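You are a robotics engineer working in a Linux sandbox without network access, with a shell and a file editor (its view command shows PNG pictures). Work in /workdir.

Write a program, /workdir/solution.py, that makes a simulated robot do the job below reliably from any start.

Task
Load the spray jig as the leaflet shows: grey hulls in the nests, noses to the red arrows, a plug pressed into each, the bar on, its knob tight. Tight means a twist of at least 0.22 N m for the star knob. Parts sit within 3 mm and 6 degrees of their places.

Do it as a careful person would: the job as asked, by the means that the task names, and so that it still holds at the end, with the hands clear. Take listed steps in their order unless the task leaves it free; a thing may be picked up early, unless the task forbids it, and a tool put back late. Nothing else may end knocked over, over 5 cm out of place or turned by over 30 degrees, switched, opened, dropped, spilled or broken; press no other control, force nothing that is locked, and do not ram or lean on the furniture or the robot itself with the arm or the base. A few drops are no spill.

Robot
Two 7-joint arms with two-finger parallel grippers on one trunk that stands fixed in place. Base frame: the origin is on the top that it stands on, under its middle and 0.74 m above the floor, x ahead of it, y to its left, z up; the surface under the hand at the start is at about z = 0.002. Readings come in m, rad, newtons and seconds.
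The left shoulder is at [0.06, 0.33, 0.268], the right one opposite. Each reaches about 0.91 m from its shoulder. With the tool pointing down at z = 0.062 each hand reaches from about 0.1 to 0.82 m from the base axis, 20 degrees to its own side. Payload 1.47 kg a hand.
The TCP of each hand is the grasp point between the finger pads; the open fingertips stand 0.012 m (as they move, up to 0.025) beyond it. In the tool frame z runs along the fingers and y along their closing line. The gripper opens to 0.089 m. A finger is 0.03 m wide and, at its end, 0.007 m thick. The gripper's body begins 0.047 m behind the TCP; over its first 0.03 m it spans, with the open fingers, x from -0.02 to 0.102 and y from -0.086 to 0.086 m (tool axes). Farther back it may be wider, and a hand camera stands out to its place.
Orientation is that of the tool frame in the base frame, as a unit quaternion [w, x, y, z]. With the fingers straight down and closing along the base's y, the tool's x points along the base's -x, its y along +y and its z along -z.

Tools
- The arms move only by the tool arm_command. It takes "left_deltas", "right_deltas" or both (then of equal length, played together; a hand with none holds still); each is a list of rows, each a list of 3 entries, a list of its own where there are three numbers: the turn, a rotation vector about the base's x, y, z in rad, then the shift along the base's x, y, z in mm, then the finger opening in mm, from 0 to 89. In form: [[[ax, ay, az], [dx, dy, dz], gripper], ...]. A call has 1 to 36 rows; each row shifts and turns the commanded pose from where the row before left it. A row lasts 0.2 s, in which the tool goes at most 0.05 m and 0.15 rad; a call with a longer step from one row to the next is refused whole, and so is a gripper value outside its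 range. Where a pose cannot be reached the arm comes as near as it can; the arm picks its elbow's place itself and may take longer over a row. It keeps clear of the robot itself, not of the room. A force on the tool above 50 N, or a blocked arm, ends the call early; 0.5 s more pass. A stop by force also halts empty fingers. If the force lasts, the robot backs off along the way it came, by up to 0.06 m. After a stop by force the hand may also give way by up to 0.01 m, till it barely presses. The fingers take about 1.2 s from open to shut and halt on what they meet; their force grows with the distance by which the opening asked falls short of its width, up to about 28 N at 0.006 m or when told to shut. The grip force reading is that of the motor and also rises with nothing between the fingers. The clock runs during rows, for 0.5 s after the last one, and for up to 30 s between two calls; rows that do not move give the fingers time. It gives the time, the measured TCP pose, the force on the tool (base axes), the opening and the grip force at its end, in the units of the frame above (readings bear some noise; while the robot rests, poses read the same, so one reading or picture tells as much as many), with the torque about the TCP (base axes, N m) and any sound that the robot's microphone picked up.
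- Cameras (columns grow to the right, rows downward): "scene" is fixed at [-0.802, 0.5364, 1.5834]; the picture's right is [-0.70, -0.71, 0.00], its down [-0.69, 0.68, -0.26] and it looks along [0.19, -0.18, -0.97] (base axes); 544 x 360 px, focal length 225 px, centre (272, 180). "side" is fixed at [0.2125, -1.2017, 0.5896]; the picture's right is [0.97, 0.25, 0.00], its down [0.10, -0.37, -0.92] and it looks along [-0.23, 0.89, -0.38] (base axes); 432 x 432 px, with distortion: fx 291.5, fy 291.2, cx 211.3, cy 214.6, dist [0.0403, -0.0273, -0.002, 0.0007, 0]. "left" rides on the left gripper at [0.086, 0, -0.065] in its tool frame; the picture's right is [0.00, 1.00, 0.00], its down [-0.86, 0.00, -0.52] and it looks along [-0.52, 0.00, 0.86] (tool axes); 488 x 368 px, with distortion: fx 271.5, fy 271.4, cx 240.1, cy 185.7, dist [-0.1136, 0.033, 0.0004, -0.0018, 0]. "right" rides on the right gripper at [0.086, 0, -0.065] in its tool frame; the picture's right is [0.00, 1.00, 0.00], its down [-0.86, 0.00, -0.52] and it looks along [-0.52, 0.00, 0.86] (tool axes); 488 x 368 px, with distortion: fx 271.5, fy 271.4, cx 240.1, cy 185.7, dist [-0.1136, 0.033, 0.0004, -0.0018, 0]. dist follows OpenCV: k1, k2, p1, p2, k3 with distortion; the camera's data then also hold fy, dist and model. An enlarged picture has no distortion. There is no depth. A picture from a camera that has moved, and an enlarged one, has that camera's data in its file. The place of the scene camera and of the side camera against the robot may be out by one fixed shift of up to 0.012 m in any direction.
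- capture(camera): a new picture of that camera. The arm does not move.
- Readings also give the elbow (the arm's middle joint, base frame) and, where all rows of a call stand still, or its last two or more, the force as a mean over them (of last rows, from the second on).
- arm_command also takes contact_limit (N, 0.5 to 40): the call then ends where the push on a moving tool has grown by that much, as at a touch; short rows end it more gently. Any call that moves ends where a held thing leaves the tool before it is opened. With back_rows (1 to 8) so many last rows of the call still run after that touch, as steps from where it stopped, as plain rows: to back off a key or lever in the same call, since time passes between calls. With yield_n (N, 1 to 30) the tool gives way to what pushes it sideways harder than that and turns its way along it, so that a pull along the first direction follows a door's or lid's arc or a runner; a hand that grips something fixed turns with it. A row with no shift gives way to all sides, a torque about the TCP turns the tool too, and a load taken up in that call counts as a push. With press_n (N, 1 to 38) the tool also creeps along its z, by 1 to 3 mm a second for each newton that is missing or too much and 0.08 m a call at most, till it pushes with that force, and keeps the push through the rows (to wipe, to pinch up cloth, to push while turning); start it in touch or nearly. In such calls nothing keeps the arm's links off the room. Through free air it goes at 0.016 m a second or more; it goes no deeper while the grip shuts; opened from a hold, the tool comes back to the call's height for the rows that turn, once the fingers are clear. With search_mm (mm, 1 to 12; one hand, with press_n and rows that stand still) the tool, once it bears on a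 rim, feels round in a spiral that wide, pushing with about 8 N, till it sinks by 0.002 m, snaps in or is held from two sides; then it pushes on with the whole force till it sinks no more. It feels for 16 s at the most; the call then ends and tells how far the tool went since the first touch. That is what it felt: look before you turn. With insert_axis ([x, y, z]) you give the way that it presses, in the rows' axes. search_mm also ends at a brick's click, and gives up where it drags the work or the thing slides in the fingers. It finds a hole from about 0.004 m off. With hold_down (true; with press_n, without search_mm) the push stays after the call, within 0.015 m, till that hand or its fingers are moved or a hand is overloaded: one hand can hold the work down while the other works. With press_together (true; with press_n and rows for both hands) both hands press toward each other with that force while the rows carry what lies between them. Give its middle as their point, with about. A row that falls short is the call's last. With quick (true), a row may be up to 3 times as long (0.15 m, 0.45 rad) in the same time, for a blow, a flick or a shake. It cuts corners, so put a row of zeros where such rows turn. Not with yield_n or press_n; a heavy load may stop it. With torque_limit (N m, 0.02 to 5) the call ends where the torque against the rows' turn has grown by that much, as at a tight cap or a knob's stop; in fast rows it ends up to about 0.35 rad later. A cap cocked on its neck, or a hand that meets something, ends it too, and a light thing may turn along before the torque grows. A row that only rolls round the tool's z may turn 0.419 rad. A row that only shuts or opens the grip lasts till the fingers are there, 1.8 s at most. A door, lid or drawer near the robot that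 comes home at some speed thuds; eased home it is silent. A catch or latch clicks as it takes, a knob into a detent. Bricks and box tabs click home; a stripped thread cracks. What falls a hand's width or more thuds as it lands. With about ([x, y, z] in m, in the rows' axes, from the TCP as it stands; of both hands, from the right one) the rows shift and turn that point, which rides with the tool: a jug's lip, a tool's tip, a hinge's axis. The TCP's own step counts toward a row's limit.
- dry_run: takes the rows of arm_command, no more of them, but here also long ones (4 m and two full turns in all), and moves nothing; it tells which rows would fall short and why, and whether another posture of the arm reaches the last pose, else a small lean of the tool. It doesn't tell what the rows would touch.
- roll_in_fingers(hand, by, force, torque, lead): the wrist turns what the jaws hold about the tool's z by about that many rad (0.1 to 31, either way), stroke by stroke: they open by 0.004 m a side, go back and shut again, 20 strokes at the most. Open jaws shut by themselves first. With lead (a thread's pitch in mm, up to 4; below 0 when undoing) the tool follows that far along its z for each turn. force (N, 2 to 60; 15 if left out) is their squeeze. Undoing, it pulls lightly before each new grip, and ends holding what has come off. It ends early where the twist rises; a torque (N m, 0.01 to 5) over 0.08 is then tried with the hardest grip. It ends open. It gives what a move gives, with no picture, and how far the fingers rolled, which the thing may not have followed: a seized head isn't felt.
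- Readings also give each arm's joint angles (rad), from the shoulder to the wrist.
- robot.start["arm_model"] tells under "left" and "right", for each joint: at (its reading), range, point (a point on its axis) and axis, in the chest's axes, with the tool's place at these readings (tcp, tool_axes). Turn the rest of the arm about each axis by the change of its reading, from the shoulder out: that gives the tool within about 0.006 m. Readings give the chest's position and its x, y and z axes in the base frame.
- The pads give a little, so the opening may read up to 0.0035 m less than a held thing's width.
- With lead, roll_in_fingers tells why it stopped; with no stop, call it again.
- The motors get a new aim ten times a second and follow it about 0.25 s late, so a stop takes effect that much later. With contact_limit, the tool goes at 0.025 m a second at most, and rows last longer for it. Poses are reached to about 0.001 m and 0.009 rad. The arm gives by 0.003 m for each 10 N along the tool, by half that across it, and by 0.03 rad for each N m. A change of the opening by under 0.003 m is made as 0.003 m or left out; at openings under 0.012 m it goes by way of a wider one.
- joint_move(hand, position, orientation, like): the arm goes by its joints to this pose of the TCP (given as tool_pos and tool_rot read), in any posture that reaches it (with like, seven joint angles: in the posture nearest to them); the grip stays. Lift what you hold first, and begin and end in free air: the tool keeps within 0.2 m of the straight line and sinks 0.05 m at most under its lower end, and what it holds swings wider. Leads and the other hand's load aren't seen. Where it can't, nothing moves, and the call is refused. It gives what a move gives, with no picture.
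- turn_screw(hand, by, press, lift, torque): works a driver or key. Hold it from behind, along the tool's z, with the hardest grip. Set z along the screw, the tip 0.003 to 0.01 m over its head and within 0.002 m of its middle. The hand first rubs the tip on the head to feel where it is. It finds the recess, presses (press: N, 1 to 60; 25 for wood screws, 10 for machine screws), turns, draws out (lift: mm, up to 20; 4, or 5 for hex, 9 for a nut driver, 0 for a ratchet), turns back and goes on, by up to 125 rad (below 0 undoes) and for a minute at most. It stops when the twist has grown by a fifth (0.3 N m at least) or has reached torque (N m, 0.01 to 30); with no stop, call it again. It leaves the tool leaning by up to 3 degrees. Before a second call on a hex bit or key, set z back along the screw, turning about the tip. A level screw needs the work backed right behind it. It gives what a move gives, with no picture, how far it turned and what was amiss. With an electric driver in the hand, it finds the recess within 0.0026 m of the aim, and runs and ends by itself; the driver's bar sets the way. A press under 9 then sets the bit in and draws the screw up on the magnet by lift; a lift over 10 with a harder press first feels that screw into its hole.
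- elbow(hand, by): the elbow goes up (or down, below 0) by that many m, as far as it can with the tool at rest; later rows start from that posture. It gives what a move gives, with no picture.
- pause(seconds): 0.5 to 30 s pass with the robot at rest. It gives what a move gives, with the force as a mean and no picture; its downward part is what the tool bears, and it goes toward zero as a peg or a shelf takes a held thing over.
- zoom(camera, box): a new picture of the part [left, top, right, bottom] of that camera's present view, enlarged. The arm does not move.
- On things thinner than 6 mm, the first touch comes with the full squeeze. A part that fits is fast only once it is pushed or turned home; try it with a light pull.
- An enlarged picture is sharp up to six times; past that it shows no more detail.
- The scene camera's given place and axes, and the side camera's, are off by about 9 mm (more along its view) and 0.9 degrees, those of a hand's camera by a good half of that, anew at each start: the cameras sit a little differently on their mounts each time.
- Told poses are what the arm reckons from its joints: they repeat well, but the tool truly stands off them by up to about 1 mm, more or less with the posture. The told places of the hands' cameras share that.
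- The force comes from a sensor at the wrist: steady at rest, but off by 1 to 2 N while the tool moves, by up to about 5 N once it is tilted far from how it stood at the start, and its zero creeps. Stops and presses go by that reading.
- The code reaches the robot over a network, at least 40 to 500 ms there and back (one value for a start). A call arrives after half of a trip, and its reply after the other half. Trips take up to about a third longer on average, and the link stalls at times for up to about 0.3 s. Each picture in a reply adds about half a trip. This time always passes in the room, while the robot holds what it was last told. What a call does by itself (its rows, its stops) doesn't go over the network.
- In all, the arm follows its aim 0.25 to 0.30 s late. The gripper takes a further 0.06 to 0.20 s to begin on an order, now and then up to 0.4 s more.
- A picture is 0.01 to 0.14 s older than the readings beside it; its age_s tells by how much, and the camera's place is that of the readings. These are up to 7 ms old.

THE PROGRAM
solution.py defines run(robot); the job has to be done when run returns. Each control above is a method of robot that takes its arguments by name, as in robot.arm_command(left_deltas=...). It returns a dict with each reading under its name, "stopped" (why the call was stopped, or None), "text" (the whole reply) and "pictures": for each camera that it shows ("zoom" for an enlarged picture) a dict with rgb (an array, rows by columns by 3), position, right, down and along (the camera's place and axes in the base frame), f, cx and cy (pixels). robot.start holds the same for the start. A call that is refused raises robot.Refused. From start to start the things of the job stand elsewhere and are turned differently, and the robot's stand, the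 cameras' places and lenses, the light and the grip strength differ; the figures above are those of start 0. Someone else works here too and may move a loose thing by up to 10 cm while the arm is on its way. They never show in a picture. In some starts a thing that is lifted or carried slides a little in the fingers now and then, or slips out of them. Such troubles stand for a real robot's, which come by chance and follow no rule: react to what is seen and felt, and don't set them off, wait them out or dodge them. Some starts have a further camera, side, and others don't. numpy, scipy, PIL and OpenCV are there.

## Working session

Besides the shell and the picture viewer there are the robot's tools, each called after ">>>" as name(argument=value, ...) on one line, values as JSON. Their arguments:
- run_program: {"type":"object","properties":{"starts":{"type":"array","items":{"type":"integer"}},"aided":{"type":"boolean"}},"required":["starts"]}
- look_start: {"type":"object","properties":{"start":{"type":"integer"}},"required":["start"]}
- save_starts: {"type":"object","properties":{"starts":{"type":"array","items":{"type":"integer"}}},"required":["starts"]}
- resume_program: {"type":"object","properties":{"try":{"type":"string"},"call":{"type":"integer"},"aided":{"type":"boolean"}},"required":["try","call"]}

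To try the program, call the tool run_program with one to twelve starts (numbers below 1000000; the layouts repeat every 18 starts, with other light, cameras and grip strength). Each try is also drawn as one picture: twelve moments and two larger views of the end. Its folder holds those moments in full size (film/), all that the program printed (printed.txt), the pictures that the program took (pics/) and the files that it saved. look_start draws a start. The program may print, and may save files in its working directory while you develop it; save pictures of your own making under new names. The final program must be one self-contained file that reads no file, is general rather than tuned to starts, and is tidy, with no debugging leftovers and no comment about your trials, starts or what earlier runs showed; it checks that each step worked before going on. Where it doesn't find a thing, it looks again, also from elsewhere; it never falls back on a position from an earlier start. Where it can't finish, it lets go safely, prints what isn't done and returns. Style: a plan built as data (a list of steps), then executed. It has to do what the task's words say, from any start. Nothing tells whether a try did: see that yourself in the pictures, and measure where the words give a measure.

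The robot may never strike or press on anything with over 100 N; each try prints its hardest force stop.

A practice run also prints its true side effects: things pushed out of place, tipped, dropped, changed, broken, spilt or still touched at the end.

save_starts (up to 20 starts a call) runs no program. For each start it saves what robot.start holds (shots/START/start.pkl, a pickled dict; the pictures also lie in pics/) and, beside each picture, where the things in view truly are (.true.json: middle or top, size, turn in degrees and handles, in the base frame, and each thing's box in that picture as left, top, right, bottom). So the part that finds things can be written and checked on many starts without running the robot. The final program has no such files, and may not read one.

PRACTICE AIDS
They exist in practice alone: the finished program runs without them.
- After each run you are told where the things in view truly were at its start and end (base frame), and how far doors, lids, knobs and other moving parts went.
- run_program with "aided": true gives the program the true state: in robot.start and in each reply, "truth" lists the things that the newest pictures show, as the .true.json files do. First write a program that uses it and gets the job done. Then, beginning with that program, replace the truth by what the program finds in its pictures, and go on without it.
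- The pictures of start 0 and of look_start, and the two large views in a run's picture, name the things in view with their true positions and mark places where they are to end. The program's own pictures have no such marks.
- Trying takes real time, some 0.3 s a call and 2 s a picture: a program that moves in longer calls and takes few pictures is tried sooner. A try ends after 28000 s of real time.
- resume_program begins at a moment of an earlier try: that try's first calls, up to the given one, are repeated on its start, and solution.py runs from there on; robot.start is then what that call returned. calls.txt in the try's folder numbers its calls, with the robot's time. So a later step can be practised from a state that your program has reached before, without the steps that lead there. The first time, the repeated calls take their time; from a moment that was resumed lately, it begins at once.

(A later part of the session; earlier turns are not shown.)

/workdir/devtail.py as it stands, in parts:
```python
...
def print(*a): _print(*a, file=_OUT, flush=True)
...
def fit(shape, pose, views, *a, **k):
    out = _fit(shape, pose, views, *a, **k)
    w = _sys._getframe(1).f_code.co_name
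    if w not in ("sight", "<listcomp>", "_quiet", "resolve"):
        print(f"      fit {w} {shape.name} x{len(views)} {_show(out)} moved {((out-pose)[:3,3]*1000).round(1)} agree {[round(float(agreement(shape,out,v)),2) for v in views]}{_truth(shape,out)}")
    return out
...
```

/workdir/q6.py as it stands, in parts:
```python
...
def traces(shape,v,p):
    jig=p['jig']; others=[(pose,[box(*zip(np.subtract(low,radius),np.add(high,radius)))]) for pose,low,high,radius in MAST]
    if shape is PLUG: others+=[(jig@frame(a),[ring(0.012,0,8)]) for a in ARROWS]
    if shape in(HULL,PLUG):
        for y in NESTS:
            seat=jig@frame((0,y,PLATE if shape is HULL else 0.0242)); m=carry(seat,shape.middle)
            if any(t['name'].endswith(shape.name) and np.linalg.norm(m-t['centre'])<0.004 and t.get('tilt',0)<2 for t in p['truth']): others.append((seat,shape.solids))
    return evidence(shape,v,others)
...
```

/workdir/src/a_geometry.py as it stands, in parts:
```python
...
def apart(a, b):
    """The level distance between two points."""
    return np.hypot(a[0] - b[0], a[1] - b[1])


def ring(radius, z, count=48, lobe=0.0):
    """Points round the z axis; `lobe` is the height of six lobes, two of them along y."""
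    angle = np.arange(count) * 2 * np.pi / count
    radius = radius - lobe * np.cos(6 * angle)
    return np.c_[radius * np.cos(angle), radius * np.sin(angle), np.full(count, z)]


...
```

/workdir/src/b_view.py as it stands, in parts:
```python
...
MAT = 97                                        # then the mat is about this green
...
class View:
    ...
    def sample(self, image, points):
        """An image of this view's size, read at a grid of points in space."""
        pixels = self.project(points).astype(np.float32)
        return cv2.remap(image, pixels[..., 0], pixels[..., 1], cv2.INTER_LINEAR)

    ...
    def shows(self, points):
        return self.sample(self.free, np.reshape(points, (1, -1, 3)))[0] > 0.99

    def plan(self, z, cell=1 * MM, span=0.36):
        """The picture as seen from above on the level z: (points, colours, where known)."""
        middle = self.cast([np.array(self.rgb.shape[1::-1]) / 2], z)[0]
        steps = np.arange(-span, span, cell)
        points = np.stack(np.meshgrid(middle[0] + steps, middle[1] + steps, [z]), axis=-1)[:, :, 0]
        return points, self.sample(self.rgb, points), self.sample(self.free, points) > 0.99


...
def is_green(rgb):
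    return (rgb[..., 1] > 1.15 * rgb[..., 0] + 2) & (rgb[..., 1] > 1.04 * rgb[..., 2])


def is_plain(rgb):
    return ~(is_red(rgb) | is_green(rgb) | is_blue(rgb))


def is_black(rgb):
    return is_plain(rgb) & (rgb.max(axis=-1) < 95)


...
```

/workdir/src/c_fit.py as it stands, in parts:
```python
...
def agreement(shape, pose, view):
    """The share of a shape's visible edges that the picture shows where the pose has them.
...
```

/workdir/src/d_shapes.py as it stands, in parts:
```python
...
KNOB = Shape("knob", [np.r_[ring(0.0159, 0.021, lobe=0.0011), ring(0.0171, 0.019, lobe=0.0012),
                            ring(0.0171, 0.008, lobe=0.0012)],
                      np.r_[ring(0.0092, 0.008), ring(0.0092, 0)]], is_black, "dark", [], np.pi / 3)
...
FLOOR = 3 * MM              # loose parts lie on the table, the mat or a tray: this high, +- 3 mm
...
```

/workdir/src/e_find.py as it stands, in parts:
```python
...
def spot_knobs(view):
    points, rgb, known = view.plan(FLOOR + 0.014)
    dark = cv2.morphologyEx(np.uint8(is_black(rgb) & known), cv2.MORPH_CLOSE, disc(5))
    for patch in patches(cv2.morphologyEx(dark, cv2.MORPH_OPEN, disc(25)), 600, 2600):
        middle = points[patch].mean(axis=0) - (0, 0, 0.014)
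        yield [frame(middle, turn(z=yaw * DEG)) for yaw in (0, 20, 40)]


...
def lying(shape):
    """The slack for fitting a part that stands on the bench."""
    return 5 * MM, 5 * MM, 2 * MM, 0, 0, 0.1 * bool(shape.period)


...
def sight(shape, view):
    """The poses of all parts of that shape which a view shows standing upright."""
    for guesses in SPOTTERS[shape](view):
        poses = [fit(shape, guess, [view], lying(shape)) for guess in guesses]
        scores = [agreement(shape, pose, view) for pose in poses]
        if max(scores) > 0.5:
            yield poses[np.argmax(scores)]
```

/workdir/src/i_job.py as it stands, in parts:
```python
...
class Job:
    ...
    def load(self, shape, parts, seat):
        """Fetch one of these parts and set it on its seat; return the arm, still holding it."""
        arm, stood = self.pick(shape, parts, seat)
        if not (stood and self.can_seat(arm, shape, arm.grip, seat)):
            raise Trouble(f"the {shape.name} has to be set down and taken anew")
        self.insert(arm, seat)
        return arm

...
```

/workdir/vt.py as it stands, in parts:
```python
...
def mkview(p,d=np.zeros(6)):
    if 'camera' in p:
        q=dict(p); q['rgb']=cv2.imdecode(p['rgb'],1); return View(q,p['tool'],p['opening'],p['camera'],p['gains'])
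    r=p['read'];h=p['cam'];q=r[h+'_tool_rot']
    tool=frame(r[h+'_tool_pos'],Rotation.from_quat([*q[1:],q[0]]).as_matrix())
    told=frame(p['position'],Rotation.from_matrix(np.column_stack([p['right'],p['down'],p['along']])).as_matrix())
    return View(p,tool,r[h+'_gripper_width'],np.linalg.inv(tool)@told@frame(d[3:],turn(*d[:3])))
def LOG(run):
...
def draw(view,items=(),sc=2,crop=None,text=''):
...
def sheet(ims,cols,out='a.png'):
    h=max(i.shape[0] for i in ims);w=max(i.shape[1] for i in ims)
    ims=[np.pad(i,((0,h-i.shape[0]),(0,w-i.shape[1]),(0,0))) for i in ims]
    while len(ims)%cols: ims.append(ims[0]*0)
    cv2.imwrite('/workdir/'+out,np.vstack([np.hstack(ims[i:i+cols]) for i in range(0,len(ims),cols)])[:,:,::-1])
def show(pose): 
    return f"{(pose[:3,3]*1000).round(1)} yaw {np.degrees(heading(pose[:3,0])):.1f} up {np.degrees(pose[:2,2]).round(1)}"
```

>>> run_program(starts=[49,50,51,52,53,54,55,56,57,58,59,60], aided=true)

```text
start 49: the program ran to its end; ended at 553 s after 273 calls; force stops 0; side effects: none; picture: runs/037_start49/film.png
truly, at the start (base frame, m): primed hull middle [0.288, 0.566, 0.017], turned -69.0 degrees; primed hull middle [0.314, 0.488, 0.017], turned -74.0 degrees; primed hull middle [0.399, -0.154, 0.017], turned 96.0 degrees; primed hull middle [0.404, -0.236, 0.017], turned -88.0 degrees; clamp bar middle [0.491, 0.253, 0.008], turned -94.0 degrees; masking plug middle [0.174, 0.527, 0.015], turned -71.0 degrees; masking plug middle [0.201, 0.449, 0.015], turned -71.0 degrees; masking plug middle [0.279, -0.162, 0.015], turned -86.0 degrees; masking plug middle [0.284, -0.244, 0.015], turned -86.0 degrees; star knob middle [0.141, 0.087, 0.011], turned -145.0 degrees; leaflet middle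 [0.642, 0.137, 0.133], turned -92.0 degrees; blue kitting tray middle [0.259, 0.512, 0.007], turned -71.0 degrees; blue kitting tray middle [0.357, -0.198, 0.007], turned -86.0 degrees
truly, at the end (base frame, m): primed hull middle [0.37, 0.28, 0.021], turned -90.0 degrees; primed hull middle [0.369, 0.206, 0.021], turned -90.0 degrees; primed hull middle [0.37, 0.04, 0.021], turned -90.0 degrees; primed hull middle [0.369, 0.114, 0.021], turned -90.0 degrees; clamp bar middle [0.365, 0.159, 0.048], turned -90.0 degrees; masking plug middle [0.365, 0.206, 0.033], turned -161.0 degrees; masking plug middle [0.366, 0.28, 0.033], turned -101.0 degrees; masking plug middle [0.365, 0.114, 0.033], turned -57.0 degrees; masking plug middle [0.366, 0.04, 0.033], turned -56.0 degrees; star knob middle [0.365, 0.16, 0.065], turned -89.0 degrees; blue kitting tray middle [0.357, -0.198, 0.007], turned -86.0 degrees; blue kitting tray middle [0.259, 0.512, 0.007], turned -71.0 degrees; shipping label middle [0.259, -0.56, 0.075], turned -90.0 degrees; label feeder middle [0.285, -0.56, 0.038], turned -90.0 degrees; green model box middle [0.074, -0.52, 0.021], turned -2.0 degrees
 END real 550s cpu 13s robot 553s calls 273 pics 91

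start 50: the program ran to its end; ended at 644 s after 274 calls; force stops 0; side effects: none; picture: runs/037_start50/film.png
truly, at the start (base frame, m): primed hull middle [0.483, 0.363, 0.017], turned -73.0 degrees; primed hull middle [0.504, 0.284, 0.017], turned -78.0 degrees; primed hull middle [0.329, -0.331, 0.017], turned 108.0 degrees; primed hull middle [0.352, -0.409, 0.017], turned -76.0 degrees; clamp bar middle [0.506, -0.027, 0.008], turned -90.0 degrees; masking plug middle [0.367, 0.332, 0.015], turned -75.0 degrees; masking plug middle [0.388, 0.253, 0.015], turned -75.0 degrees; star knob middle [0.164, -0.175, 0.011], turned 143.0 degrees; blue kitting tray middle [0.297, -0.383, 0.007], turned -74.0 degrees; leaflet middle [0.648, -0.04, 0.133], turned -90.0 degrees; blue kitting tray middle [0.45, 0.312, 0.007], turned -75.0 degrees
truly, at the end (base frame, m): primed hull middle [0.37, 0.006, 0.021], turned -90.0 degrees; primed hull middle [0.369, 0.08, 0.021], turned -90.0 degrees; primed hull middle [0.369, -0.16, 0.021], turned -90.0 degrees; primed hull middle [0.369, -0.086, 0.021], turned -90.0 degrees; clamp bar middle [0.365, -0.04, 0.048], turned -90.0 degrees; masking plug middle [0.365, -0.16, 0.033], turned -135.0 degrees; masking plug middle [0.365, 0.08, 0.033], turned -14.0 degrees; masking plug middle [0.365, -0.086, 0.033], turned -13.0 degrees; star knob middle [0.365, -0.04, 0.065], turned 149.0 degrees; blue kitting tray middle [0.297, -0.382, 0.007], turned -74.0 degrees; blue kitting tray middle [0.45, 0.312, 0.007], turned -75.0 degrees; shipping label middle [0.259, -0.76, 0.075], turned -90.0 degrees; label feeder middle [0.285, -0.76, 0.038], turned -90.0 degrees; green model box middle [0.074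, -0.72, 0.021], turned -2.0 degrees
 END real 612s cpu 14s robot 644s calls 274 pics 92

start 51: the program ran to its end; ended at 629 s after 295 calls; force stops 0; side effects: none; picture: runs/037_start51/film.png
truly, at the start (base frame, m): primed hull middle [0.323, 0.361, 0.017], turned -59.0 degrees; primed hull middle [0.363, 0.289, 0.017], turned -64.0 degrees; primed hull middle [0.313, -0.334, 0.017], turned 94.0 degrees; primed hull middle [0.316, -0.416, 0.017], turned -90.0 degrees; clamp bar middle [0.481, -0.068, 0.008], turned 101.0 degrees; masking plug middle [0.218, 0.302, 0.015], turned -61.0 degrees; masking plug middle [0.258, 0.231, 0.015], turned -61.0 degrees; masking plug middle [0.193, -0.338, 0.015], turned -88.0 degrees; masking plug middle [0.196, -0.42, 0.015], turned -88.0 degrees; star knob middle [0.247, -0.221, 0.012], turned -116.0 degrees; blue kitting tray middle [0.269, -0.377, 0.007], turned -88.0 degrees; leaflet middle [0.644, -0.036, 0.133], turned -88.0 degrees; blue kitting tray middle [0.303, 0.303, 0.007], turned -61.0 degrees
truly, at the end (base frame, m): primed hull middle [0.369, 0.006, 0.021], turned -90.0 degrees; primed hull middle [0.369, 0.08, 0.021], turned -90.0 degrees; primed hull middle [0.368, -0.16, 0.021], turned -90.0 degrees; primed hull middle [0.369, -0.086, 0.021], turned -90.0 degrees; clamp bar middle [0.365, -0.04, 0.048], turned 90.0 degrees; masking plug middle [0.364, -0.16, 0.033], turned -91.0 degrees; masking plug middle [0.365, 0.08, 0.033], turned -29.0 degrees; masking plug middle [0.365, -0.086, 0.033], turned -28.0 degrees; star knob middle [0.365, -0.04, 0.065], turned -151.0 degrees; blue kitting tray middle [0.303, 0.303, 0.007], turned -61.0 degrees; blue kitting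 tray middle [0.269, -0.377, 0.007], turned -88.0 degrees; shipping label middle [0.259, -0.76, 0.075], turned -90.0 degrees; label feeder middle [0.285, -0.76, 0.038], turned -90.0 degrees; green model box middle [0.074, -0.72, 0.021], turned -2.0 degrees
 END real 618s cpu 14s robot 629s calls 295 pics 94

start 52: the program ran to its end; ended at 527 s after 267 calls; force stops 0; side effects: none; picture: runs/037_start52/film.png
truly, at the start (base frame, m): primed hull middle [0.356, 0.379, 0.017], turned -67.0 degrees; primed hull middle [0.386, 0.303, 0.017], turned -72.0 degrees; primed hull middle [0.467, -0.321, 0.017], turned 93.0 degrees; primed hull middle [0.468, -0.403, 0.017], turned -91.0 degrees; clamp bar middle [0.479, -0.062, 0.008], turned -92.0 degrees; masking plug middle [0.244, 0.336, 0.015], turned -69.0 degrees; masking plug middle [0.274, 0.259, 0.015], turned -69.0 degrees; masking plug middle [0.347, -0.322, 0.015], turned -89.0 degrees; masking plug middle [0.348, -0.404, 0.015], turned -89.0 degrees; leaflet middle [0.637, -0.01, 0.133], turned -89.0 degrees; blue kitting tray middle [0.422, -0.362, 0.007], turned -89.0 degrees; blue kitting tray middle [0.329, 0.325, 0.007], turned -69.0 degrees
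truly, at the end (base frame, m): primed hull middle [0.369, 0.006, 0.021], turned -90.0 degrees; primed hull middle [0.369, 0.08, 0.021], turned -90.0 degrees; primed hull middle [0.369, -0.086, 0.021], turned -90.0 degrees; primed hull middle [0.369, -0.16, 0.021], turned -90.0 degrees; clamp bar middle [0.365, -0.041, 0.048], turned -90.0 degrees; masking plug middle [0.365, -0.086, 0.033], turned -59.0 degrees; masking plug middle [0.365, -0.16, 0.033], turned -59.0 degrees; star knob middle [0.365, -0.04, 0.065], turned -148.0 degrees; blue kitting tray middle [0.329, 0.325, 0.007], turned -69.0 degrees; blue kitting tray middle [0.422, -0.362, 0.007], turned -89.0 degrees; shipping label middle [0.259, -0.76, 0.075], turned -90.0 degrees; label feeder middle [0.285, -0.76, 0.038], turned -90.0 degrees; green model box middle [0.074, -0.72, 0.021], turned -2.0 degrees
 END real 565s cpu 13s robot 527s calls 267 pics 90

start 53: the program ran to its end; ended at 732 s after 339 calls; force stops 0; side effects: none; picture: runs/037_start53/film.png
truly, at the start (base frame, m): primed hull middle [0.302, 0.467, 0.017], turned -60.0 degrees; primed hull middle [0.34, 0.395, 0.017], turned -65.0 degrees; primed hull middle [0.416, -0.267, 0.017], turned 90.0 degrees; primed hull middle [0.413, -0.349, 0.017], turned -94.0 degrees; clamp bar middle [0.493, 0.087, 0.008], turned -83.0 degrees; masking plug middle [0.196, 0.411, 0.015], turned -62.0 degrees; masking plug middle [0.234, 0.339, 0.015], turned -62.0 degrees; masking plug middle [0.296, -0.263, 0.015], turned -92.0 degrees; masking plug middle [0.293, -0.345, 0.015], turned -92.0 degrees; star knob middle [0.229, 0.202, 0.012], turned 82.0 degrees; blue kitting tray middle [0.281, 0.41, 0.007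], turned -62.0 degrees; blue kitting tray middle [0.37, -0.307, 0.007], turned -92.0 degrees; leaflet middle [0.648, 0.028, 0.133], turned -90.0 degrees
truly, at the end (base frame, m): primed hull middle [0.369, 0.105, 0.021], turned -90.0 degrees; primed hull middle [0.369, 0.18, 0.021], turned -90.0 degrees; primed hull middle [0.37, 0.014, 0.021], turned -90.0 degrees; primed hull middle [0.369, -0.06, 0.021], turned -90.0 degrees; clamp bar middle [0.365, 0.059, 0.048], turned -90.0 degrees; masking plug middle [0.365, 0.105, 0.033], turned -122.0 degrees; masking plug middle [0.365, 0.18, 0.033], turned -92.0 degrees; masking plug middle [0.365, -0.06, 0.033], turned -92.0 degrees; masking plug middle [0.366, 0.014, 0.033], turned -32.0 degrees; star knob middle [0.365, 0.06, 0.065], turned 32.0 degrees; blue kitting tray middle [0.37, -0.307, 0.007], turned -92.0 degrees; blue kitting tray middle [0.281, 0.41, 0.007], turned -62.0 degrees; shipping label middle [0.259, -0.66, 0.075], turned -90.0 degrees; label feeder middle [0.285, -0.66, 0.038], turned -90.0 degrees; green model box middle [0.074, -0.62, 0.021], turned -2.0 degrees
 END real 692s cpu 35s robot 731s calls 339 pics 115

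start 54: the program ran to its end; ended at 589 s after 261 calls; force stops 0; side effects: none; picture: runs/037_start54/film.png
truly, at the start (base frame, m): primed hull middle [0.313, 0.486, 0.017], turned -70.0 degrees; primed hull middle [0.338, 0.408, 0.017], turned -75.0 degrees; primed hull middle [0.456, -0.237, 0.017], turned 100.0 degrees; primed hull middle [0.468, -0.318, 0.017], turned -84.0 degrees; clamp bar middle [0.438, 0.065, 0.008], turned -96.0 degrees; masking plug middle [0.199, 0.45, 0.015], turned -72.0 degrees; masking plug middle [0.224, 0.372, 0.015], turned -72.0 degrees; masking plug middle [0.338, -0.254, 0.015], turned -82.0 degrees; masking plug middle [0.349, -0.335, 0.015], turned -82.0 degrees; star knob middle [0.158, -0.115, 0.011], turned 157.0 degrees; leaflet middle [0.599, 0.06, 0.133], turned -91.0 degrees; blue kitting tray middle [0.418, -0.284, 0.007], turned -82.0 degrees; blue kitting tray middle [0.283, 0.434, 0.007], turned -72.0 degrees
truly, at the end (base frame, m): primed hull middle [0.319, 0.18, 0.021], turned -90.0 degrees; primed hull middle [0.319, 0.106, 0.021], turned -90.0 degrees; primed hull middle [0.319, -0.06, 0.021], turned -90.0 degrees; primed hull middle [0.319, 0.014, 0.021], turned -90.0 degrees; clamp bar middle [0.316, 0.06, 0.048], turned -90.0 degrees; masking plug middle [0.315, 0.18, 0.033], turned -133.0 degrees; masking plug middle [0.315, 0.106, 0.033], turned -103.0 degrees; masking plug middle [0.315, 0.014, 0.033], turned -51.0 degrees; masking plug middle [0.315, -0.06, 0.033], turned -21.0 degrees; star knob middle [0.315, 0.06, 0.065], turned 153.0 degrees; blue kitting tray middle [0.283, 0.434, 0.007], turned -72.0 degrees; blue kitting tray middle [0.418, -0.284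, 0.007], turned -82.0 degrees; shipping label middle [0.209, -0.66, 0.075], turned -90.0 degrees; label feeder middle [0.235, -0.66, 0.038], turned -90.0 degrees
 END real 555s cpu 13s robot 589s calls 261 pics 87

start 55: the program ran to its end; ended at 2226 s after 1041 calls; force stops 0; side effects: none; picture: runs/037_start55/film.png
truly, at the start (base frame, m): primed hull middle [0.37, 0.366, 0.017], turned -111.0 degrees; primed hull middle [0.338, 0.291, 0.017], turned -116.0 degrees; primed hull middle [0.38, -0.288, 0.017], turned 103.0 degrees; primed hull middle [0.395, -0.369, 0.017], turned -81.0 degrees; clamp bar middle [0.455, -0.004, 0.008], turned -87.0 degrees; masking plug middle [0.259, 0.413, 0.015], turned -113.0 degrees; masking plug middle [0.227, 0.338, 0.015], turned -113.0 degrees; star knob middle [0.022, -0.182, 0.011], turned 49.0 degrees; leaflet middle [0.598, 0.01, 0.133], turned -90.0 degrees; blue kitting tray middle [0.343, -0.337, 0.007], turned -79.0 degrees; blue kitting tray middle [0.312, 0.346, 0.007], turned -113.0 degrees
truly, at the end (base frame, m): primed hull middle [0.319, 0.13, 0.021], turned -90.0 degrees; primed hull middle [0.319, 0.056, 0.021], turned -90.0 degrees; primed hull middle [0.319, -0.036, 0.021], turned -90.0 degrees; primed hull middle [0.319, -0.11, 0.021], turned -90.0 degrees; clamp bar middle [0.315, 0.009, 0.048], turned -90.0 degrees; masking plug middle [0.315, -0.036, 0.033], turned -19.0 degrees; masking plug middle [0.315, -0.11, 0.033], turned -19.0 degrees; star knob middle [0.356, -0.35, 0.016], turned -90.0 degrees; blue kitting tray middle [0.343, -0.337, 0.007], turned -79.0 degrees; blue kitting tray middle [0.312, 0.346, 0.007], turned -113.0 degrees; shipping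 label middle [0.209, -0.71, 0.075], turned -90.0 degrees; label feeder middle [0.235, -0.71, 0.038], turned -90.0 degrees
 END real 2252s cpu 525s robot 2226s calls 1041 pics 452

start 56: the program ran to its end; ended at 568 s after 287 calls; force stops 0; side effects: none; picture: runs/037_start56/film.png
truly, at the start (base frame, m): primed hull middle [0.367, 0.358, 0.017], turned -63.0 degrees; primed hull middle [0.402, 0.283, 0.017], turned -68.0 degrees; primed hull middle [0.344, -0.356, 0.017], turned 97.0 degrees; primed hull middle [0.351, -0.438, 0.017], turned -87.0 degrees; clamp bar middle [0.485, -0.109, 0.008], turned -89.0 degrees; masking plug middle [0.259, 0.307, 0.015], turned -65.0 degrees; masking plug middle [0.293, 0.233, 0.015], turned -65.0 degrees; masking plug middle [0.224, -0.366, 0.015], turned -85.0 degrees; masking plug middle [0.231, -0.448, 0.015], turned -85.0 degrees; star knob middle [0.224, 0.022, 0.012], turned -175.0 degrees; blue kitting tray middle [0.303, -0.401, 0.007], turned -85.0 degrees; leaflet middle [0.647, 0.0, 0.133], turned -89.0 degrees; blue kitting tray middle [0.344, 0.302, 0.007], turned -65.0 degrees
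truly, at the end (base frame, m): primed hull middle [0.369, 0.006, 0.021], turned -90.0 degrees; primed hull middle [0.369, 0.08, 0.021], turned -90.0 degrees; primed hull middle [0.369, -0.087, 0.021], turned -90.0 degrees; primed hull middle [0.37, -0.16, 0.021], turned -90.0 degrees; clamp bar middle [0.365, -0.04, 0.048], turned -90.0 degrees; masking plug middle [0.365, 0.006, 0.033], turned -125.0 degrees; masking plug middle [0.366, -0.16, 0.033], turned -95.0 degrees; masking plug middle [0.365, -0.087, 0.033], turned -25.0 degrees; star knob middle [0.365, -0.04, 0.065], turned 153.0 degrees; blue kitting tray middle [0.303, -0.401, 0.007], turned -85.0 degrees; blue kitting tray middle [0.344, 0.302, 0.007], turned -65.0 degrees; shipping label middle [0.259, -0.76, 0.075], turned -90.0 degrees; label feeder middle [0.285, -0.76, 0.038], turned -90.0 degrees; green model box middle [0.074, -0.72, 0.021], turned -2.0 degrees
 END real 568s cpu 18s robot 568s calls 287 pics 96

start 57: the program ran to its end; ended at 548 s after 267 calls; force stops 0; side effects: none; picture: runs/037_start57/film.png
truly, at the start (base frame, m): primed hull middle [0.348, 0.384, 0.017], turned -97.0 degrees; primed hull middle [0.335, 0.304, 0.017], turned -102.0 degrees; primed hull middle [0.355, -0.275, 0.017], turned 102.0 degrees; primed hull middle [0.369, -0.356, 0.017], turned -82.0 degrees; clamp bar middle [0.51, 0.041, 0.008], turned -91.0 degrees; masking plug middle [0.23, 0.404, 0.015], turned -99.0 degrees; masking plug middle [0.217, 0.323, 0.015], turned -99.0 degrees; masking plug middle [0.237, -0.295, 0.015], turned -80.0 degrees; masking plug middle [0.251, -0.376, 0.015], turned -80.0 degrees; star knob middle [0.178, 0.058, 0.011],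 turned 75.0 degrees; blue kitting tray middle [0.318, -0.323, 0.007], turned -80.0 degrees; blue kitting tray middle [0.297, 0.351, 0.007], turned -99.0 degrees; leaflet middle [0.643, -0.027, 0.133], turned -88.0 degrees
truly, at the end (base frame, m): primed hull middle [0.369, 0.13, 0.021], turned -90.0 degrees; primed hull middle [0.369, 0.056, 0.021], turned -90.0 degrees; primed hull middle [0.368, -0.036, 0.021], turned -90.0 degrees; primed hull middle [0.369, -0.11, 0.021], turned -90.0 degrees; clamp bar middle [0.364, 0.01, 0.048], turned -90.0 degrees; masking plug middle [0.364, -0.036, 0.033], turned -50.0 degrees; masking plug middle [0.365, -0.11, 0.033], turned -51.0 degrees; star knob middle [0.365, 0.01, 0.065], turned 35.0 degrees; blue kitting tray middle [0.318, -0.323, 0.007], turned -80.0 degrees; blue kitting tray middle [0.297, 0.351, 0.007], turned -99.0 degrees; shipping label middle [0.259, -0.71, 0.075], turned -90.0 degrees; label feeder middle [0.285, -0.71, 0.038], turned -90.0 degrees; green model box middle [0.074, -0.67, 0.021], turned -2.0 degrees
 END real 571s cpu 13s robot 548s calls 267 pics 88

start 58: the program ran to its end; ended at 581 s after 262 calls; force stops 0; side effects: none; picture: runs/037_start58/film.png
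truly, at the start (base frame, m): primed hull middle [0.348, 0.402, 0.017], turned -95.0 degrees; primed hull middle [0.338, 0.321, 0.017], turned -100.0 degrees; primed hull middle [0.37, -0.316, 0.017], turned 83.0 degrees; primed hull middle [0.357, -0.397, 0.017], turned -101.0 degrees; clamp bar middle [0.453, -0.014, 0.008], turned -84.0 degrees; masking plug middle [0.252, -0.297, 0.015], turned -99.0 degrees; masking plug middle [0.238, -0.378, 0.015], turned -99.0 degrees; star knob middle [0.192, -0.136, 0.012], turned -145.0 degrees; leaflet middle [0.601, -0.035, 0.133], turned -90.0 degrees; blue kitting tray middle [0.319, -0.35, 0.007], turned -99.0 degrees; blue kitting tray middle [0.299, 0.367, 0.007], turned -97.0 degrees
truly, at the end (base frame, m): primed hull middle [0.32, 0.13, 0.021], turned -90.0 degrees; primed hull middle [0.319, 0.056, 0.021], turned -90.0 degrees; primed hull middle [0.319, -0.11, 0.021], turned -90.0 degrees; primed hull middle [0.319, -0.036, 0.021], turned -90.0 degrees; clamp bar middle [0.316, 0.009, 0.048], turned -90.0 degrees; masking plug middle [0.315, -0.11, 0.033], turned -70.0 degrees; masking plug middle [0.315, -0.036, 0.033], turned -40.0 degrees; star knob middle [0.315, 0.01, 0.065], turned -152.0 degrees; blue kitting tray middle [0.319, -0.349, 0.007], turned -100.0 degrees; blue kitting tray middle [0.299, 0.367, 0.007], turned -97.0 degrees; shipping label middle [0.209, -0.71, 0.075], turned -90.0 degrees; label feeder middle [0.235, -0.71, 0.038], turned -90.0 degrees
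 END real 585s cpu 13s robot 581s calls 262 pics 88

start 59: the program ran to its end; ended at 561 s after 261 calls; force stops 0; side effects: none; picture: runs/037_start59/film.png
truly, at the start (base frame, m): primed hull middle [0.366, 0.371, 0.017], turned -86.0 degrees; primed hull middle [0.368, 0.289, 0.017], turned -91.0 degrees; primed hull middle [0.387, -0.374, 0.017], turned 91.0 degrees; primed hull middle [0.385, -0.456, 0.017], turned -93.0 degrees; clamp bar middle [0.503, -0.081, 0.008], turned -89.0 degrees; masking plug middle [0.246, 0.367, 0.015], turned -88.0 degrees; masking plug middle [0.248, 0.285, 0.015], turned -88.0 degrees; masking plug middle [0.265, -0.453, 0.015], turned -91.0 degrees; leaflet middle [0.641, -0.12, 0.133], turned -91.0 degrees; blue kitting tray middle [0.341, -0.414, 0.007], turned -91.0 degrees; blue kitting tray middle [0.322, 0.328, 0.007], turned -88.0 degrees
truly, at the end (base frame, m): primed hull middle [0.369, 0.006, 0.021], turned -90.0 degrees; primed hull middle [0.369, 0.08, 0.021], turned -90.0 degrees; primed hull middle [0.368, -0.086, 0.021], turned -90.0 degrees; primed hull middle [0.369, -0.16, 0.021], turned -90.0 degrees; clamp bar middle [0.365, -0.04, 0.048], turned -90.0 degrees; masking plug middle [0.365, 0.006, 0.033], turned -148.0 degrees; masking plug middle [0.365, 0.08, 0.033], turned -118.0 degrees; masking plug middle [0.364, -0.086, 0.033], turned -68.0 degrees; masking plug middle [0.365, -0.16, 0.033], turned -32.0 degrees; star knob middle [0.365, -0.04, 0.065], turned 32.0 degrees; blue kitting tray middle [0.341, -0.414, 0.007], turned -92.0 degrees; blue kitting tray middle [0.322, 0.328, 0.007], turned -88.0 degrees; shipping label middle [0.259, -0.76, 0.075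], turned -90.0 degrees; label feeder middle [0.285, -0.76, 0.038], turned -90.0 degrees; green model box middle [0.074, -0.72, 0.021], turned -2.0 degrees
 END real 538s cpu 13s robot 561s calls 261 pics 87

start 60: the program ran to its end; ended at 566 s after 286 calls; force stops 0; side effects: none; picture: runs/037_start60/film.png
truly, at the start (base frame, m): primed hull middle [0.418, 0.328, 0.017], turned -82.0 degrees; primed hull middle [0.426, 0.246, 0.017], turned -87.0 degrees; primed hull middle [0.324, -0.352, 0.017], turned 84.0 degrees; primed hull middle [0.312, -0.433, 0.017], turned -100.0 degrees; clamp bar middle [0.462, -0.058, 0.008], turned -89.0 degrees; masking plug middle [0.299, 0.316, 0.015], turned -84.0 degrees; masking plug middle [0.307, 0.234, 0.015], turned -84.0 degrees; masking plug middle [0.205, -0.334, 0.015], turned -98.0 degrees; masking plug middle [0.193, -0.415, 0.015], turned -98.0 degrees; star knob middle [0.188, -0.129, 0.011], turned 15.0 degrees; blue kitting tray middle [0.377, 0.282, 0.007], turned -84.0 degrees; blue kitting tray middle [0.274, -0.386, 0.007], turned -98.0 degrees; leaflet middle [0.638, -0.049, 0.133], turned -89.0 degrees
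truly, at the end (base frame, m): primed hull middle [0.368, 0.08, 0.021], turned -90.0 degrees; primed hull middle [0.369, 0.006, 0.021], turned -90.0 degrees; primed hull middle [0.369, -0.086, 0.021], turned -90.0 degrees; primed hull middle [0.369, -0.16, 0.021], turned -90.0 degrees; clamp bar middle [0.365, -0.04, 0.048], turned -90.0 degrees; masking plug middle [0.365, 0.006, 0.033], turned -144.0 degrees; masking plug middle [0.365, -0.16, 0.033], turned -114.0 degrees; masking plug middle [0.364, 0.08, 0.033], turned -39.0 degrees; masking plug middle [0.365, -0.086, 0.033], turned -38.0 degrees; star knob middle [0.365, -0.04, 0.065], turned -30.0 degrees; blue kitting tray middle [0.377, 0.282, 0.007], turned -84.0 degrees; blue kitting tray middle [0.274, -0.386, 0.007], turned -98.0 degrees; shipping label middle [0.259, -0.76, 0.075], turned -90.0 degrees; label feeder middle [0.285, -0.76, 0.038], turned -90.0 degrees; green model box middle [0.074, -0.72, 0.021], turned -2.0 degrees
 END real 583s cpu 16s robot 566s calls 286 pics 94
```

```bash
cd /workdir && ./S 037 | grep -v SLID | uniq -c | sed 's/^ *1 //; s/ END real//' | cut -c1-110; N=1500 ./R 037_start55; W=200 ./L 037_start55 | grep -A70 "Done: bar on" | grep -v "fit track" | cut -c1-170
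```

```text
== runs/037_start49  550s cpu 13s robot 553s calls 273 pics 91
== runs/037_start50  612s cpu 14s robot 644s calls 274 pics 92
hull in nest 1: the hull is not where it was seen
== runs/037_start51  618s cpu 14s robot 629s calls 295 pics 94
== runs/037_start52  565s cpu 13s robot 527s calls 267 pics 90
hull in nest 1: the hull is not where it was seen
== runs/037_start53  692s cpu 35s robot 731s calls 339 pics 115
hull in nest 1: the hull slipped out of the fingers
hull in nest 1: the hull has to be set down and taken anew
hull in nest 1: the hull slipped out of the fingers
hull in nest 1: the hull has to be set down and taken anew
== runs/037_start54  555s cpu 13s robot 589s calls 261 pics 87
== runs/037_start55  2252s cpu 525s robot 2226s calls 1041 pics 452
knob tight: the knob has to be set down and taken anew
     15 knob tight: no loose knob is to be seen
Not done: knob tight; hands clear
== runs/037_start56  568s cpu 18s robot 568s calls 287 pics 96
hull in nest 4: the hull slipped out of the fingers
== runs/037_start57  571s cpu 13s robot 548s calls 267 pics 88
== runs/037_start58  585s cpu 13s robot 581s calls 262 pics 88
== runs/037_start59  538s cpu 13s robot 561s calls 261 pics 87
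== runs/037_start60  583s cpu 16s robot 566s calls 286 pics 94
hull in nest 3: the hull is not where it was seen
== runs/037_start55  real 2252s cpu 525s robot 2226s calls 1041 pics 452
set0@36,-35 None None None None None None None None <no loose knob is to be seen> None None None None None None None None None <no loose knob is to be seen> None None None None None None None None None <no loose knob is to be seen> None None None None None None None <no loose knob is to be seen> None None None None None None None <no loose knob is to be seen> None None None None None None None None <no loose knob is to be seen> None None None None None None None <no loose knob is to be seen> None None None None None None None None <no loose knob is to be seen> None None None None None None None <no loose knob is to be seen> None None None None None None None <no loose knob is to be seen> None None None None None None None <no loose knob is to be seen> None None None None None None None None <no loose knob is to be seen> None None None None None None None None <no loose knob is to be seen> None None None None None None None None <no loose knob is to be seen> None None None None None None None None <no loose knob is to be seen> Not done: knob tight; hands clear
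Done: bar on its posts
 #246 414s l swing<travel<look_at<overlook [117.4 20.8 239. ] [167.9 23.2 0.1] F[-0.5, -0.5, 0.3] w30.7 
 #247 pic82 l look<look_at<overlook<lookouts 
 sight knob [24.5 -181.9 3.3] yaw 48.1 agree 1.00 | true [0.022, -0.182, 0.011] yaw 49.0 tilt 0 err [2.5 0.1 2.8]
 CHOOSE right [24.5 -181.9 3.3] yaw 48.1 cost 0.8 att [-72. -22. 0.] w 34+16 cpu 1.1
 #248 420s l swing<travel<park<use [350.1 440.4 249.7] [-159.1 0. 0. ] F[-0.2, -0.6, 0.4] w30.7 
 #249 421s r set_fingers<pick<load<screw_knob [349.5 -419.9 250.2] [162.8 0.1 -0. ] F[-0.5, 0.3, -0.3] w49.9 
 #250 425s r swing<travel<pick<load [25.2 -182.5 104.8] [-71.9 -22. 0.1] F[0.0, -0.1, -0.1] w49.9 
 #251 pic83 r look<pick<load<screw_knob 
 #252 428s r feel<sink<pick<load [21.9 -181.3 63.2] [-70.5 -21.9 -0. ] F[-0.3, 0.1, -0.1] w49.9 
 #253 pic84 r look<pick<load<screw_knob 
 #254 431s r feel<sink<pick<load [22.2 -182.2 37.2] [-70.5 -21.8 -0.1] F[0.0, 0.2, 0.4] w49.9 
 #255 pic85 r look<pick<load<screw_knob 
 #256 433s r set_fingers<pick<load<screw_knob [22.2 -182.3 37.2] [-70.5 -21.8 -0.1] F[-0.3, 0.3, 0.3] w32.0 
 #257 435s r follow<rise_or_fall<rise<pick [22.2 -182.7 115.1] [-70.7 -21.8 -0.1] F[-0.3, 0.0, -0.4] w32.0 
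 #258 pic86 r look<regard<pick<load HELD knob [9.9 -0.3 25.2] tilt 0 dyaw 30
 fit regard knob x1 [21.9 -182.2 78.1] yaw 49.5 up(0.4,-1.1,1.00) moved [-0.1 0.2 0.3] agree [0.89] | true [0.022, -0.183, 0.088] yaw 49.0 tilt 0 err [0. 0.5 0.6]
knob tight: the knob has to be set down and taken anew
 #259 440s r swing<travel<put_aside<make_ready [355.8 -350.3 115.2] [149.9 -21.7 0.1] F[-0.4, 0.5, -0.9] w32.0 
 SETDOWN [356.3 -349.7 3.2] yaw -89.9 tilt 0 att [150. -22. 0.]
 #260 445s r feel<set_down<put_aside<make_ready [356. -349.5 42.5] [150.1 -21.7 0.1] F[-0.7, 0.1, 0.1] w32.0 TOUCH 
 #261 446s r set_fingers<release<set_down<put_aside [356.1 -349.5 42.4] [150.1 -21.7 0.1] F[-0.5, 0.5, -0.5] w43.2 
 #262 450s r feel<release<set_down<put_aside [368.7 -356.4 79.6] [150.1 -21.7 0.1] F[-0.4, 0.6, -0.7] w43.2 
 #263 451s r follow<rise_or_fall<rise<release [368.8 -357. 106.2] [150.1 -21.7 0.1] F[-0.6, 0.5, -0.5] w43.2 
 #264 454s r swing<travel<look_at<overlook [295.5 -342. 255.2] [176.4 23. -0.3] F[-0.6, 0.4, 0.1] w43.2 
 #265 pic87 r look<look_at<overlook<lookouts 
 #266 457s r swing<travel<look_at<examine [393.6 -307.1 135.8] [-133.7 -30.1 -0.1] F[0.3, 0.3, -0.1] w43.2 
 #267 pic88 r look<look_at<examine<search 
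 #268 460s r swing<travel<look_at<examine [393. -392.3 135.8] [126.2 -30. 0.3] F[-0.6, 0.5, -0.5] w43.2 
 #269 pic89 r look<look_at<examine<search 
 RESOLVE knob x3 rough [358. -350. 18.] -> None cpu 3
 #270 466s r swing<travel<look_at<examine [338.5 -77.2 135.9] [-94.4 -30.2 0. ] F[-0.2, 0.0, 0.0] w43.2 
 #271 pic90 r look<look_at<examine<search 
 #272 469s r swing<travel<look_at<examine [393.1 -144.4 135.6] [165.1 -30.2 -0. ] F[-0.1, 0.5, -0.7] w43.2 
 #273 pic91 r look<look_at<examine<search 
 RESOLVE knob x3 rough [338. -134. 18.] -> None cpu 3
 #274 475s r swing<travel<look_at<examine [272.8 -7.4 135. ] [-79.7 -30. -0.1] F[0.1, 0.1, 0.1] w43.2 
 #275 pic92 r look<look_at<examine<search 
 #276 477s r swing<travel<look_at<examine [341.5 -58.8 135.5] [179.8 -30.2 -0.1] F[-0.4, 0.3, -1.1] w43.2 
 #277 pic93 r look<look_at<examine<search 
 RESOLVE knob x3 rough [286. -62. 18.] -> None cpu 3
 #278 484s r swing<travel<look_at<overlook [143.6 -47.5 255.9] [-107.1 23. 0.2] F[-0.2, 0.5, -0.3] w43.2 
 #279 pic94 r look<look_at<overlook<lookouts 
 sight knob [358.9 -355.2 2.7] yaw 34.0 agree 0.95 | true [0.356, -0.35, 0.016] yaw -90.0 tilt 0 err [2.9 -5.2 -2.8]
 #280 487s r swing<travel<look_at<examine [297.4 -29. 135.9] [-85.1 -29.8 -0. ] F[-0.3, 0.3, -0.3] w43.2 
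 #281 pic95 r look<look_at<examine<search 
 #282 490s r swing<travel<look_at<examine [361.4 -86.7 135.7] [174.8 -30. 0.1] F[-0.3, 0.8, -0.9] w43.2 
 #283 pic96 r look<look_at<examine<search 
 RESOLVE knob x3 rough [305. -85. 18.] -> None cpu 3
 #284 497s r swing<travel<look_at<overlook [228.7 -443.3 255.6] [145.2 23.1 0.1] F[-0.2, 0.4, 0.1] w43.2 
 #285 pic97 r look<look_at<overlook<lookouts 
 sight knob [356.5 -349.0 3.0] yaw 32.2 agree 0.91 | true [0.356, -0.35, 0.016] yaw -90.0 tilt 0 err [0.5 1. -2.5]
 #286 501s r swing<travel<look_at<examine [283.6 -76.8 135.2] [-89.2 -29.9 -0.1] F[-0.2, 0.5, -0.3] w43.2 
 #287 pic98 r look<look_at<examine<search 
 #288 503s r swing<travel<look_at<examine [344.2 -139. 135.8] [170.4 -30.2 0.2] F[-0.6, 0.9, -0.7] w43.2 
 #289 pic99 r look<look_at<examine<search 
 RESOLVE knob x3 rough [288. -133. 18.] -> None cpu 3
 #290 512s r swing<travel<look_at<overlook [76.5 -474.5 256. ] [177.2 22.9 0.3] F[-0.2, 0.4, 0.0] w43.2 
 #291 pic100 r look<look_at<overlook<lookouts 
 #292 518s r swing<travel<look_at<overlook [-89.3 -370.6 238.5] [13.9 -14.9 -0.2] F[-0.4, 0.4, 0.1] w43.2 
 #293 pic101 r look<look_at<overlook<lookouts 
 #294 525s r swing<travel<look_at<examine [316.9 11.2 135.9] [-83. -30.1 -0. ] F[0.0, 0.3, 0.0] w43.2 
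 #295 pic102 r look<look_at<examine<search 
 #296 527s r swing<travel<look_at<examine [383.8 -43.5 135.7] [176.8 -29.7 0. ] F[-0.1, 0.8, -0.8] w43.2 
```

```bash
cd /workdir && cat > z.py <<'EOF'
from q6 import *
L=LOG('037_start55'); shape=KNOB; mid=np.array([0.356,-0.35,0.016]); ks=[87,88,89,97]
views=[mkview(L[k]) for k in ks]; ims=[traces(shape,v,L[k]) for v,k in zip(views,ks)]
out=[]
for v,im in zip(views,ims):
    out.append(draw(v,sc=3,crop=(mid,260))); print(v.sample(v.rgb,(mid+(0.01,0,0.008))[None,None]),L[87]['gains'])
for v,im in zip(views,ims):
    v2=mkview(L[ks[views.index(v)]]); v2.rgb=np.repeat((im[...,None]+1)*127,3,axis=2); out.append(draw(v2,sc=3,crop=(mid,260)))
sheet(out,4)
EOF
python3 z.py
```

```text
[[[82.7383 81.8228 80.0594]]] [1.1097 1.0687 1.0948]
[[[111.2392 108.3734 108.2202]]] [1.1097 1.0687 1.0948]
[[[70.8096 69.2926 70.0904]]] [1.1097 1.0687 1.0948]
[[[70.0088 68.729  68.2183]]] [1.1097 1.0687 1.0948]
```

View /workdir/a.png

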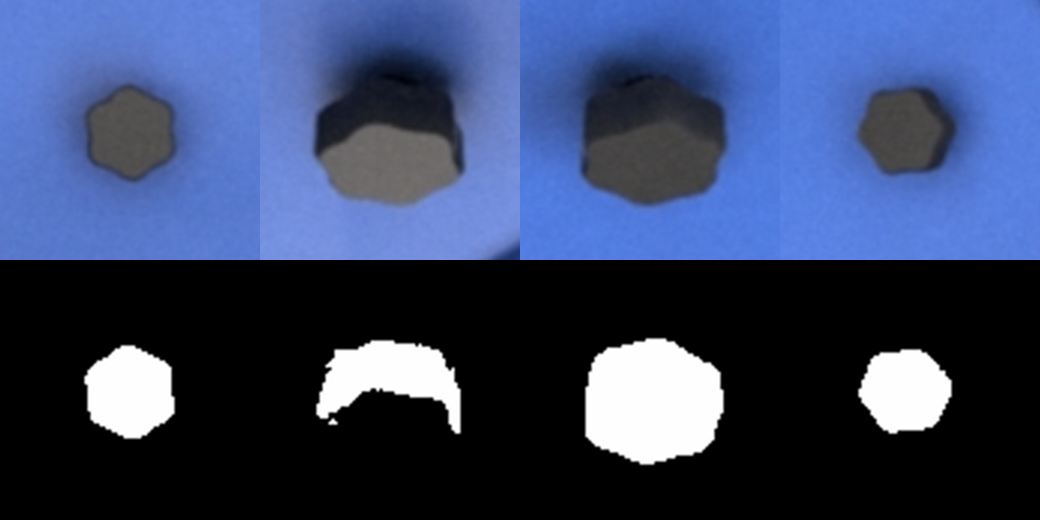

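```bash
cd /workdir && cat > z.py <<'EOF'
from q6 import *
L=LOG('037_start55'); v=mkview(L[87])
for g in spot_knobs(v):
    print([ (show(p),agreement(KNOB,p,v)) for p in [fit(KNOB,x,[v],lying(KNOB)) for x in g]])
points, rgb, known = v.plan(FLOOR + 0.014)
d=np.linalg.norm(points[...,:2]-(0.356,-0.35),axis=-1)<0.014; print(np.percentile(rgb[d].max(-1),(5,50,95)),is_black(rgb[d]).mean(),is_plain(rgb[d]).mean())
A=[];H=[];miss=[]
for d in sorted(glob.glob('runs/03[1-7]*')):
    if not os.path.exists(d+'/log.pkl'): continue
    L=LOG(d[5:]); n=0
    for k,p in enumerate(L):
        if p['jig'] is None or n>25: continue
        ts=[t for t in p.get('truth') or [] if t['name'].endswith('knob') and not t.get('tilt') and t['centre'][2]<0.02]
        if not ts: continue
        v=mkview(p); c=np.array(ts[0]['centre']); pts=c+ring(0.008,0.0105,12)
        if not v.shows(c+ring(0.025,0.0105,12)).all() or np.linalg.norm(c-v.eye)>0.45 or p['held']: continue
        n+=1
        col=np.median(v.sample(v.rgb,pts[None])[0],axis=0)
        mat=v.rgb[is_green(v.rgb),1]; ex=max(1,np.median(mat)/MAT) if len(mat)>2000 else 1
        ok=any(apart(q[:3,3],c)<0.01 for q in sight(KNOB,v))
        A.append((col.max(),col.max()/ex,ok))
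        if not ok: miss.append((d[5:],k,int(col.max())))
A=np.array(A); print(len(A),np.percentile(A[:,0],(5,50,80,90,95,99,100)),np.percentile(A[:,1],(5,50,80,90,95,99,100)),A[:,2].mean()); print(miss)
EOF
python3 z.py
```

```text
[('[ 355.5 -349.6    3. ] yaw 1.6 up [0. 0.]', np.float64(0.3763440860215054)), ('[ 355.3 -349.8    3.2] yaw 27.7 up [0. 0.]', np.float64(0.24731182795698925)), ('[ 355.3 -349.7    3.2] yaw 32.0 up [0. 0.]', np.float64(0.25806451612903225))]
[('[337.6 -56.8   3.5] yaw 0.0 up [0. 0.]', np.float64(0.39285714285714285)), ('[338.8 -59.3   3.2] yaw 20.1 up [0. 0.]', np.float64(0.32941176470588235)), ('[337.8 -55.5   3.7] yaw 41.2 up [0. 0.]', np.float64(0.2987012987012987))]
[80.5927 82.5649 85.118 ] 1.0 1.0
380 [ 36.11    64.2283  76.4175  83.2264  88.5806 106.5083 110.2195] [ 36.11    60.6727  71.9407  78.6616  84.5853  98.0585 100.0396] 0.8552632
[('031_start28', 79, 63), ('031_start32', 41, 63), ('031_start37', 90, 74), ('031_start37', 97, 77), ('032_start40', 43, 81), ('032_start44', 43, 57), ('033_start2', 125, 79), ('033_start3', 73, 95), ('033_start4', 63, 83), ('033_start5', 24, 77), ('033_start5', 25, 79), ('033_start5', 26, 92), ('033_start5', 155, 80), ('033_start6', 22, 74), ('033_start6', 23, 63), ('033_start6', 52, 77), ('033_start6', 55, 64), ('033_start6', 57, 70), ('033_start6', 60, 67), ('033_start6', 61, 66), ('033_start6', 62, 69), ('033_start6', 65, 75), ('033_start6', 70, 67), ('033_start6', 73, 67), ('033_start6', 82, 67), ('033_start6', 83, 67), ('033_start6', 86, 69), ('033_start6', 87, 62), ('033_start7', 155, 76), ('034_start10', 117, 68), ('034_start10', 118, 72), ('034_start10', 138, 78), ('034_start11', 145, 48), ('034_start9', 119, 35), ('034_start9', 130, 75), ('036_start46', 81, 72), ('036_start47', 51, 54), ('037_start49',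 66, 94), ('037_start51', 78, 97), ('037_start55', 87, 82), ('037_start55', 88, 110), ('037_start55', 90, 84), ('037_start55', 95, 87), ('037_start55', 111, 90), ('037_start55', 112, 101), ('037_start55', 119, 93), ('037_start55', 139, 88), ('037_start55', 140, 107), ('037_start55', 147, 86), ('037_start55', 167, 85), ('037_start55', 168, 107), ('037_start55', 178, 97), ('037_start55', 189, 80), ('037_start55', 190, 107), ('037_start57', 63, 106)]
```

```bash
cd /workdir && cat > qk.py <<'EOF'
# knob sighting: rate, errors, false sightings
from q6 import *
import vt
if not os.path.exists('qk.pkl'):
    C=[]
    for d in sorted(glob.glob('runs/03[1-7]*')):
        if not os.path.exists(d+'/log.pkl'): continue
        L=LOG(d[5:]); n=0
        for k,p in enumerate(L):
            if p['jig'] is None or n>16: continue
            ts=[t for t in p.get('truth') or [] if t['name'].endswith('knob') and not t.get('tilt') and t['centre'][2]<0.02]
            if not ts or p['held']: continue
            v=mkview(p); c=np.array(ts[0]['centre'])
            if not v.shows(c+ring(0.025,0.0105,12)).all() or np.linalg.norm(c-v.eye)>0.45: continue
            if not ('overlook' in p['tag'] or 'knob' in p['tag'] or k in (88,89)): continue
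            n+=1; C.append((d[5:],k,p,c))
    pickle.dump(C,open('qk.pkl','wb'))
C=pickle.load(open('qk.pkl','rb'))
mode,T=sys.argv[1],float(sys.argv[2])
vt.is_black=lambda rgb: is_plain(rgb)&(rgb.max(axis=-1)<T)
A=[];miss=[];false=0
for d,k,p,c in C:
    v=mkview(p)
    if mode=='mm': v.channels['dark']=v.rgb.min(-1)-2*v.rgb.max(-1)
    if mode=='max': v.channels['dark']=-v.rgb.max(-1)
    if mode=='half': v.channels['dark']=0.5*v.rgb.min(-1)-1.5*v.rgb.max(-1)
    S=list(sight(KNOB,v)); good=[q for q in S if apart(q[:3,3],c)<0.012]
    false+=sum(apart(q[:3,3],c)>0.012 and q[0,3]>0.06 and q[0,3]<p['jig'][0,3]+0.16 for q in S)
    if good: A.append((apart(good[0][:3,3],c)*1000,agreement(KNOB,good[0],v),'knob' in p['tag'] and 'pick' in p['tag']))
    else: miss.append((d,k))
A=np.array(A); near=A[:,2]>0
print(mode,T,len(C),'miss',len(miss),'false',false,'err far',np.percentile(A[~near,0],(50,90,100)).round(1),'near',np.percentile(A[near,0],(50,90,100)).round(1),'agree far',np.percentile(A[~near,1],(0,5,50)).round(2),'near',np.percentile(A[near,1],(0,5,50)).round(2),miss if len(miss)<12 else '')
EOF
python3 qk.py g 95; (python3 qk.py mm 95 & python3 qk.py max 95; wait); (python3 qk.py mm 115 & python3 qk.py half 115; wait)
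```

```text
g 95.0 249 miss 22 false 2 err far [1.7 4.  5.8] near [1.8 2.3 3.3] agree far [0.56 0.79 0.96] near [0.53 0.58 0.74] 
max 95.0 249 miss 9 false 2 err far [1.6 4.  5.8] near [1.8 2.3 3.3] agree far [0.55 0.77 0.94] near [0.56 0.61 0.75] [('031_start28', 79), ('034_start10', 117), ('034_start10', 118), ('034_start11', 145), ('034_start9', 119), ('036_start46', 81), ('037_start55', 88), ('037_start55', 178), ('037_start55', 200)]
mm 95.0 249 miss 5 false 4 err far [1.5 3.9 5.7] near [1.8 2.4 3.4] agree far [0.55 0.79 0.98] near [0.56 0.65 0.77] [('034_start11', 145), ('034_start9', 119), ('037_start55', 88), ('037_start55', 178), ('037_start55', 200)]
mm 115.0 249 miss 8 false 6 err far [1.5 3.9 5.9] near [1.8 2.4 3.5] agree far [0.55 0.79 0.98] near [0.52 0.63 0.77] [('031_start32', 83), ('031_start37', 87), ('034_start11', 145), ('034_start11', 155), ('034_start8', 113), ('034_start9', 119), ('034_start9', 120), ('036_start47', 86)]
half 115.0 249 miss 10 false 3 err far [1.6 4.  5.9] near [1.8 2.4 3.4] agree far [0.55 0.78 0.97] near [0.52 0.63 0.75] [('031_start32', 83), ('031_start37', 87), ('034_start10', 117), ('034_start10', 118), ('034_start11', 145), ('034_start11', 155), ('034_start8', 113), ('034_start9', 119), ('034_start9', 120), ('036_start47', 86)]
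```

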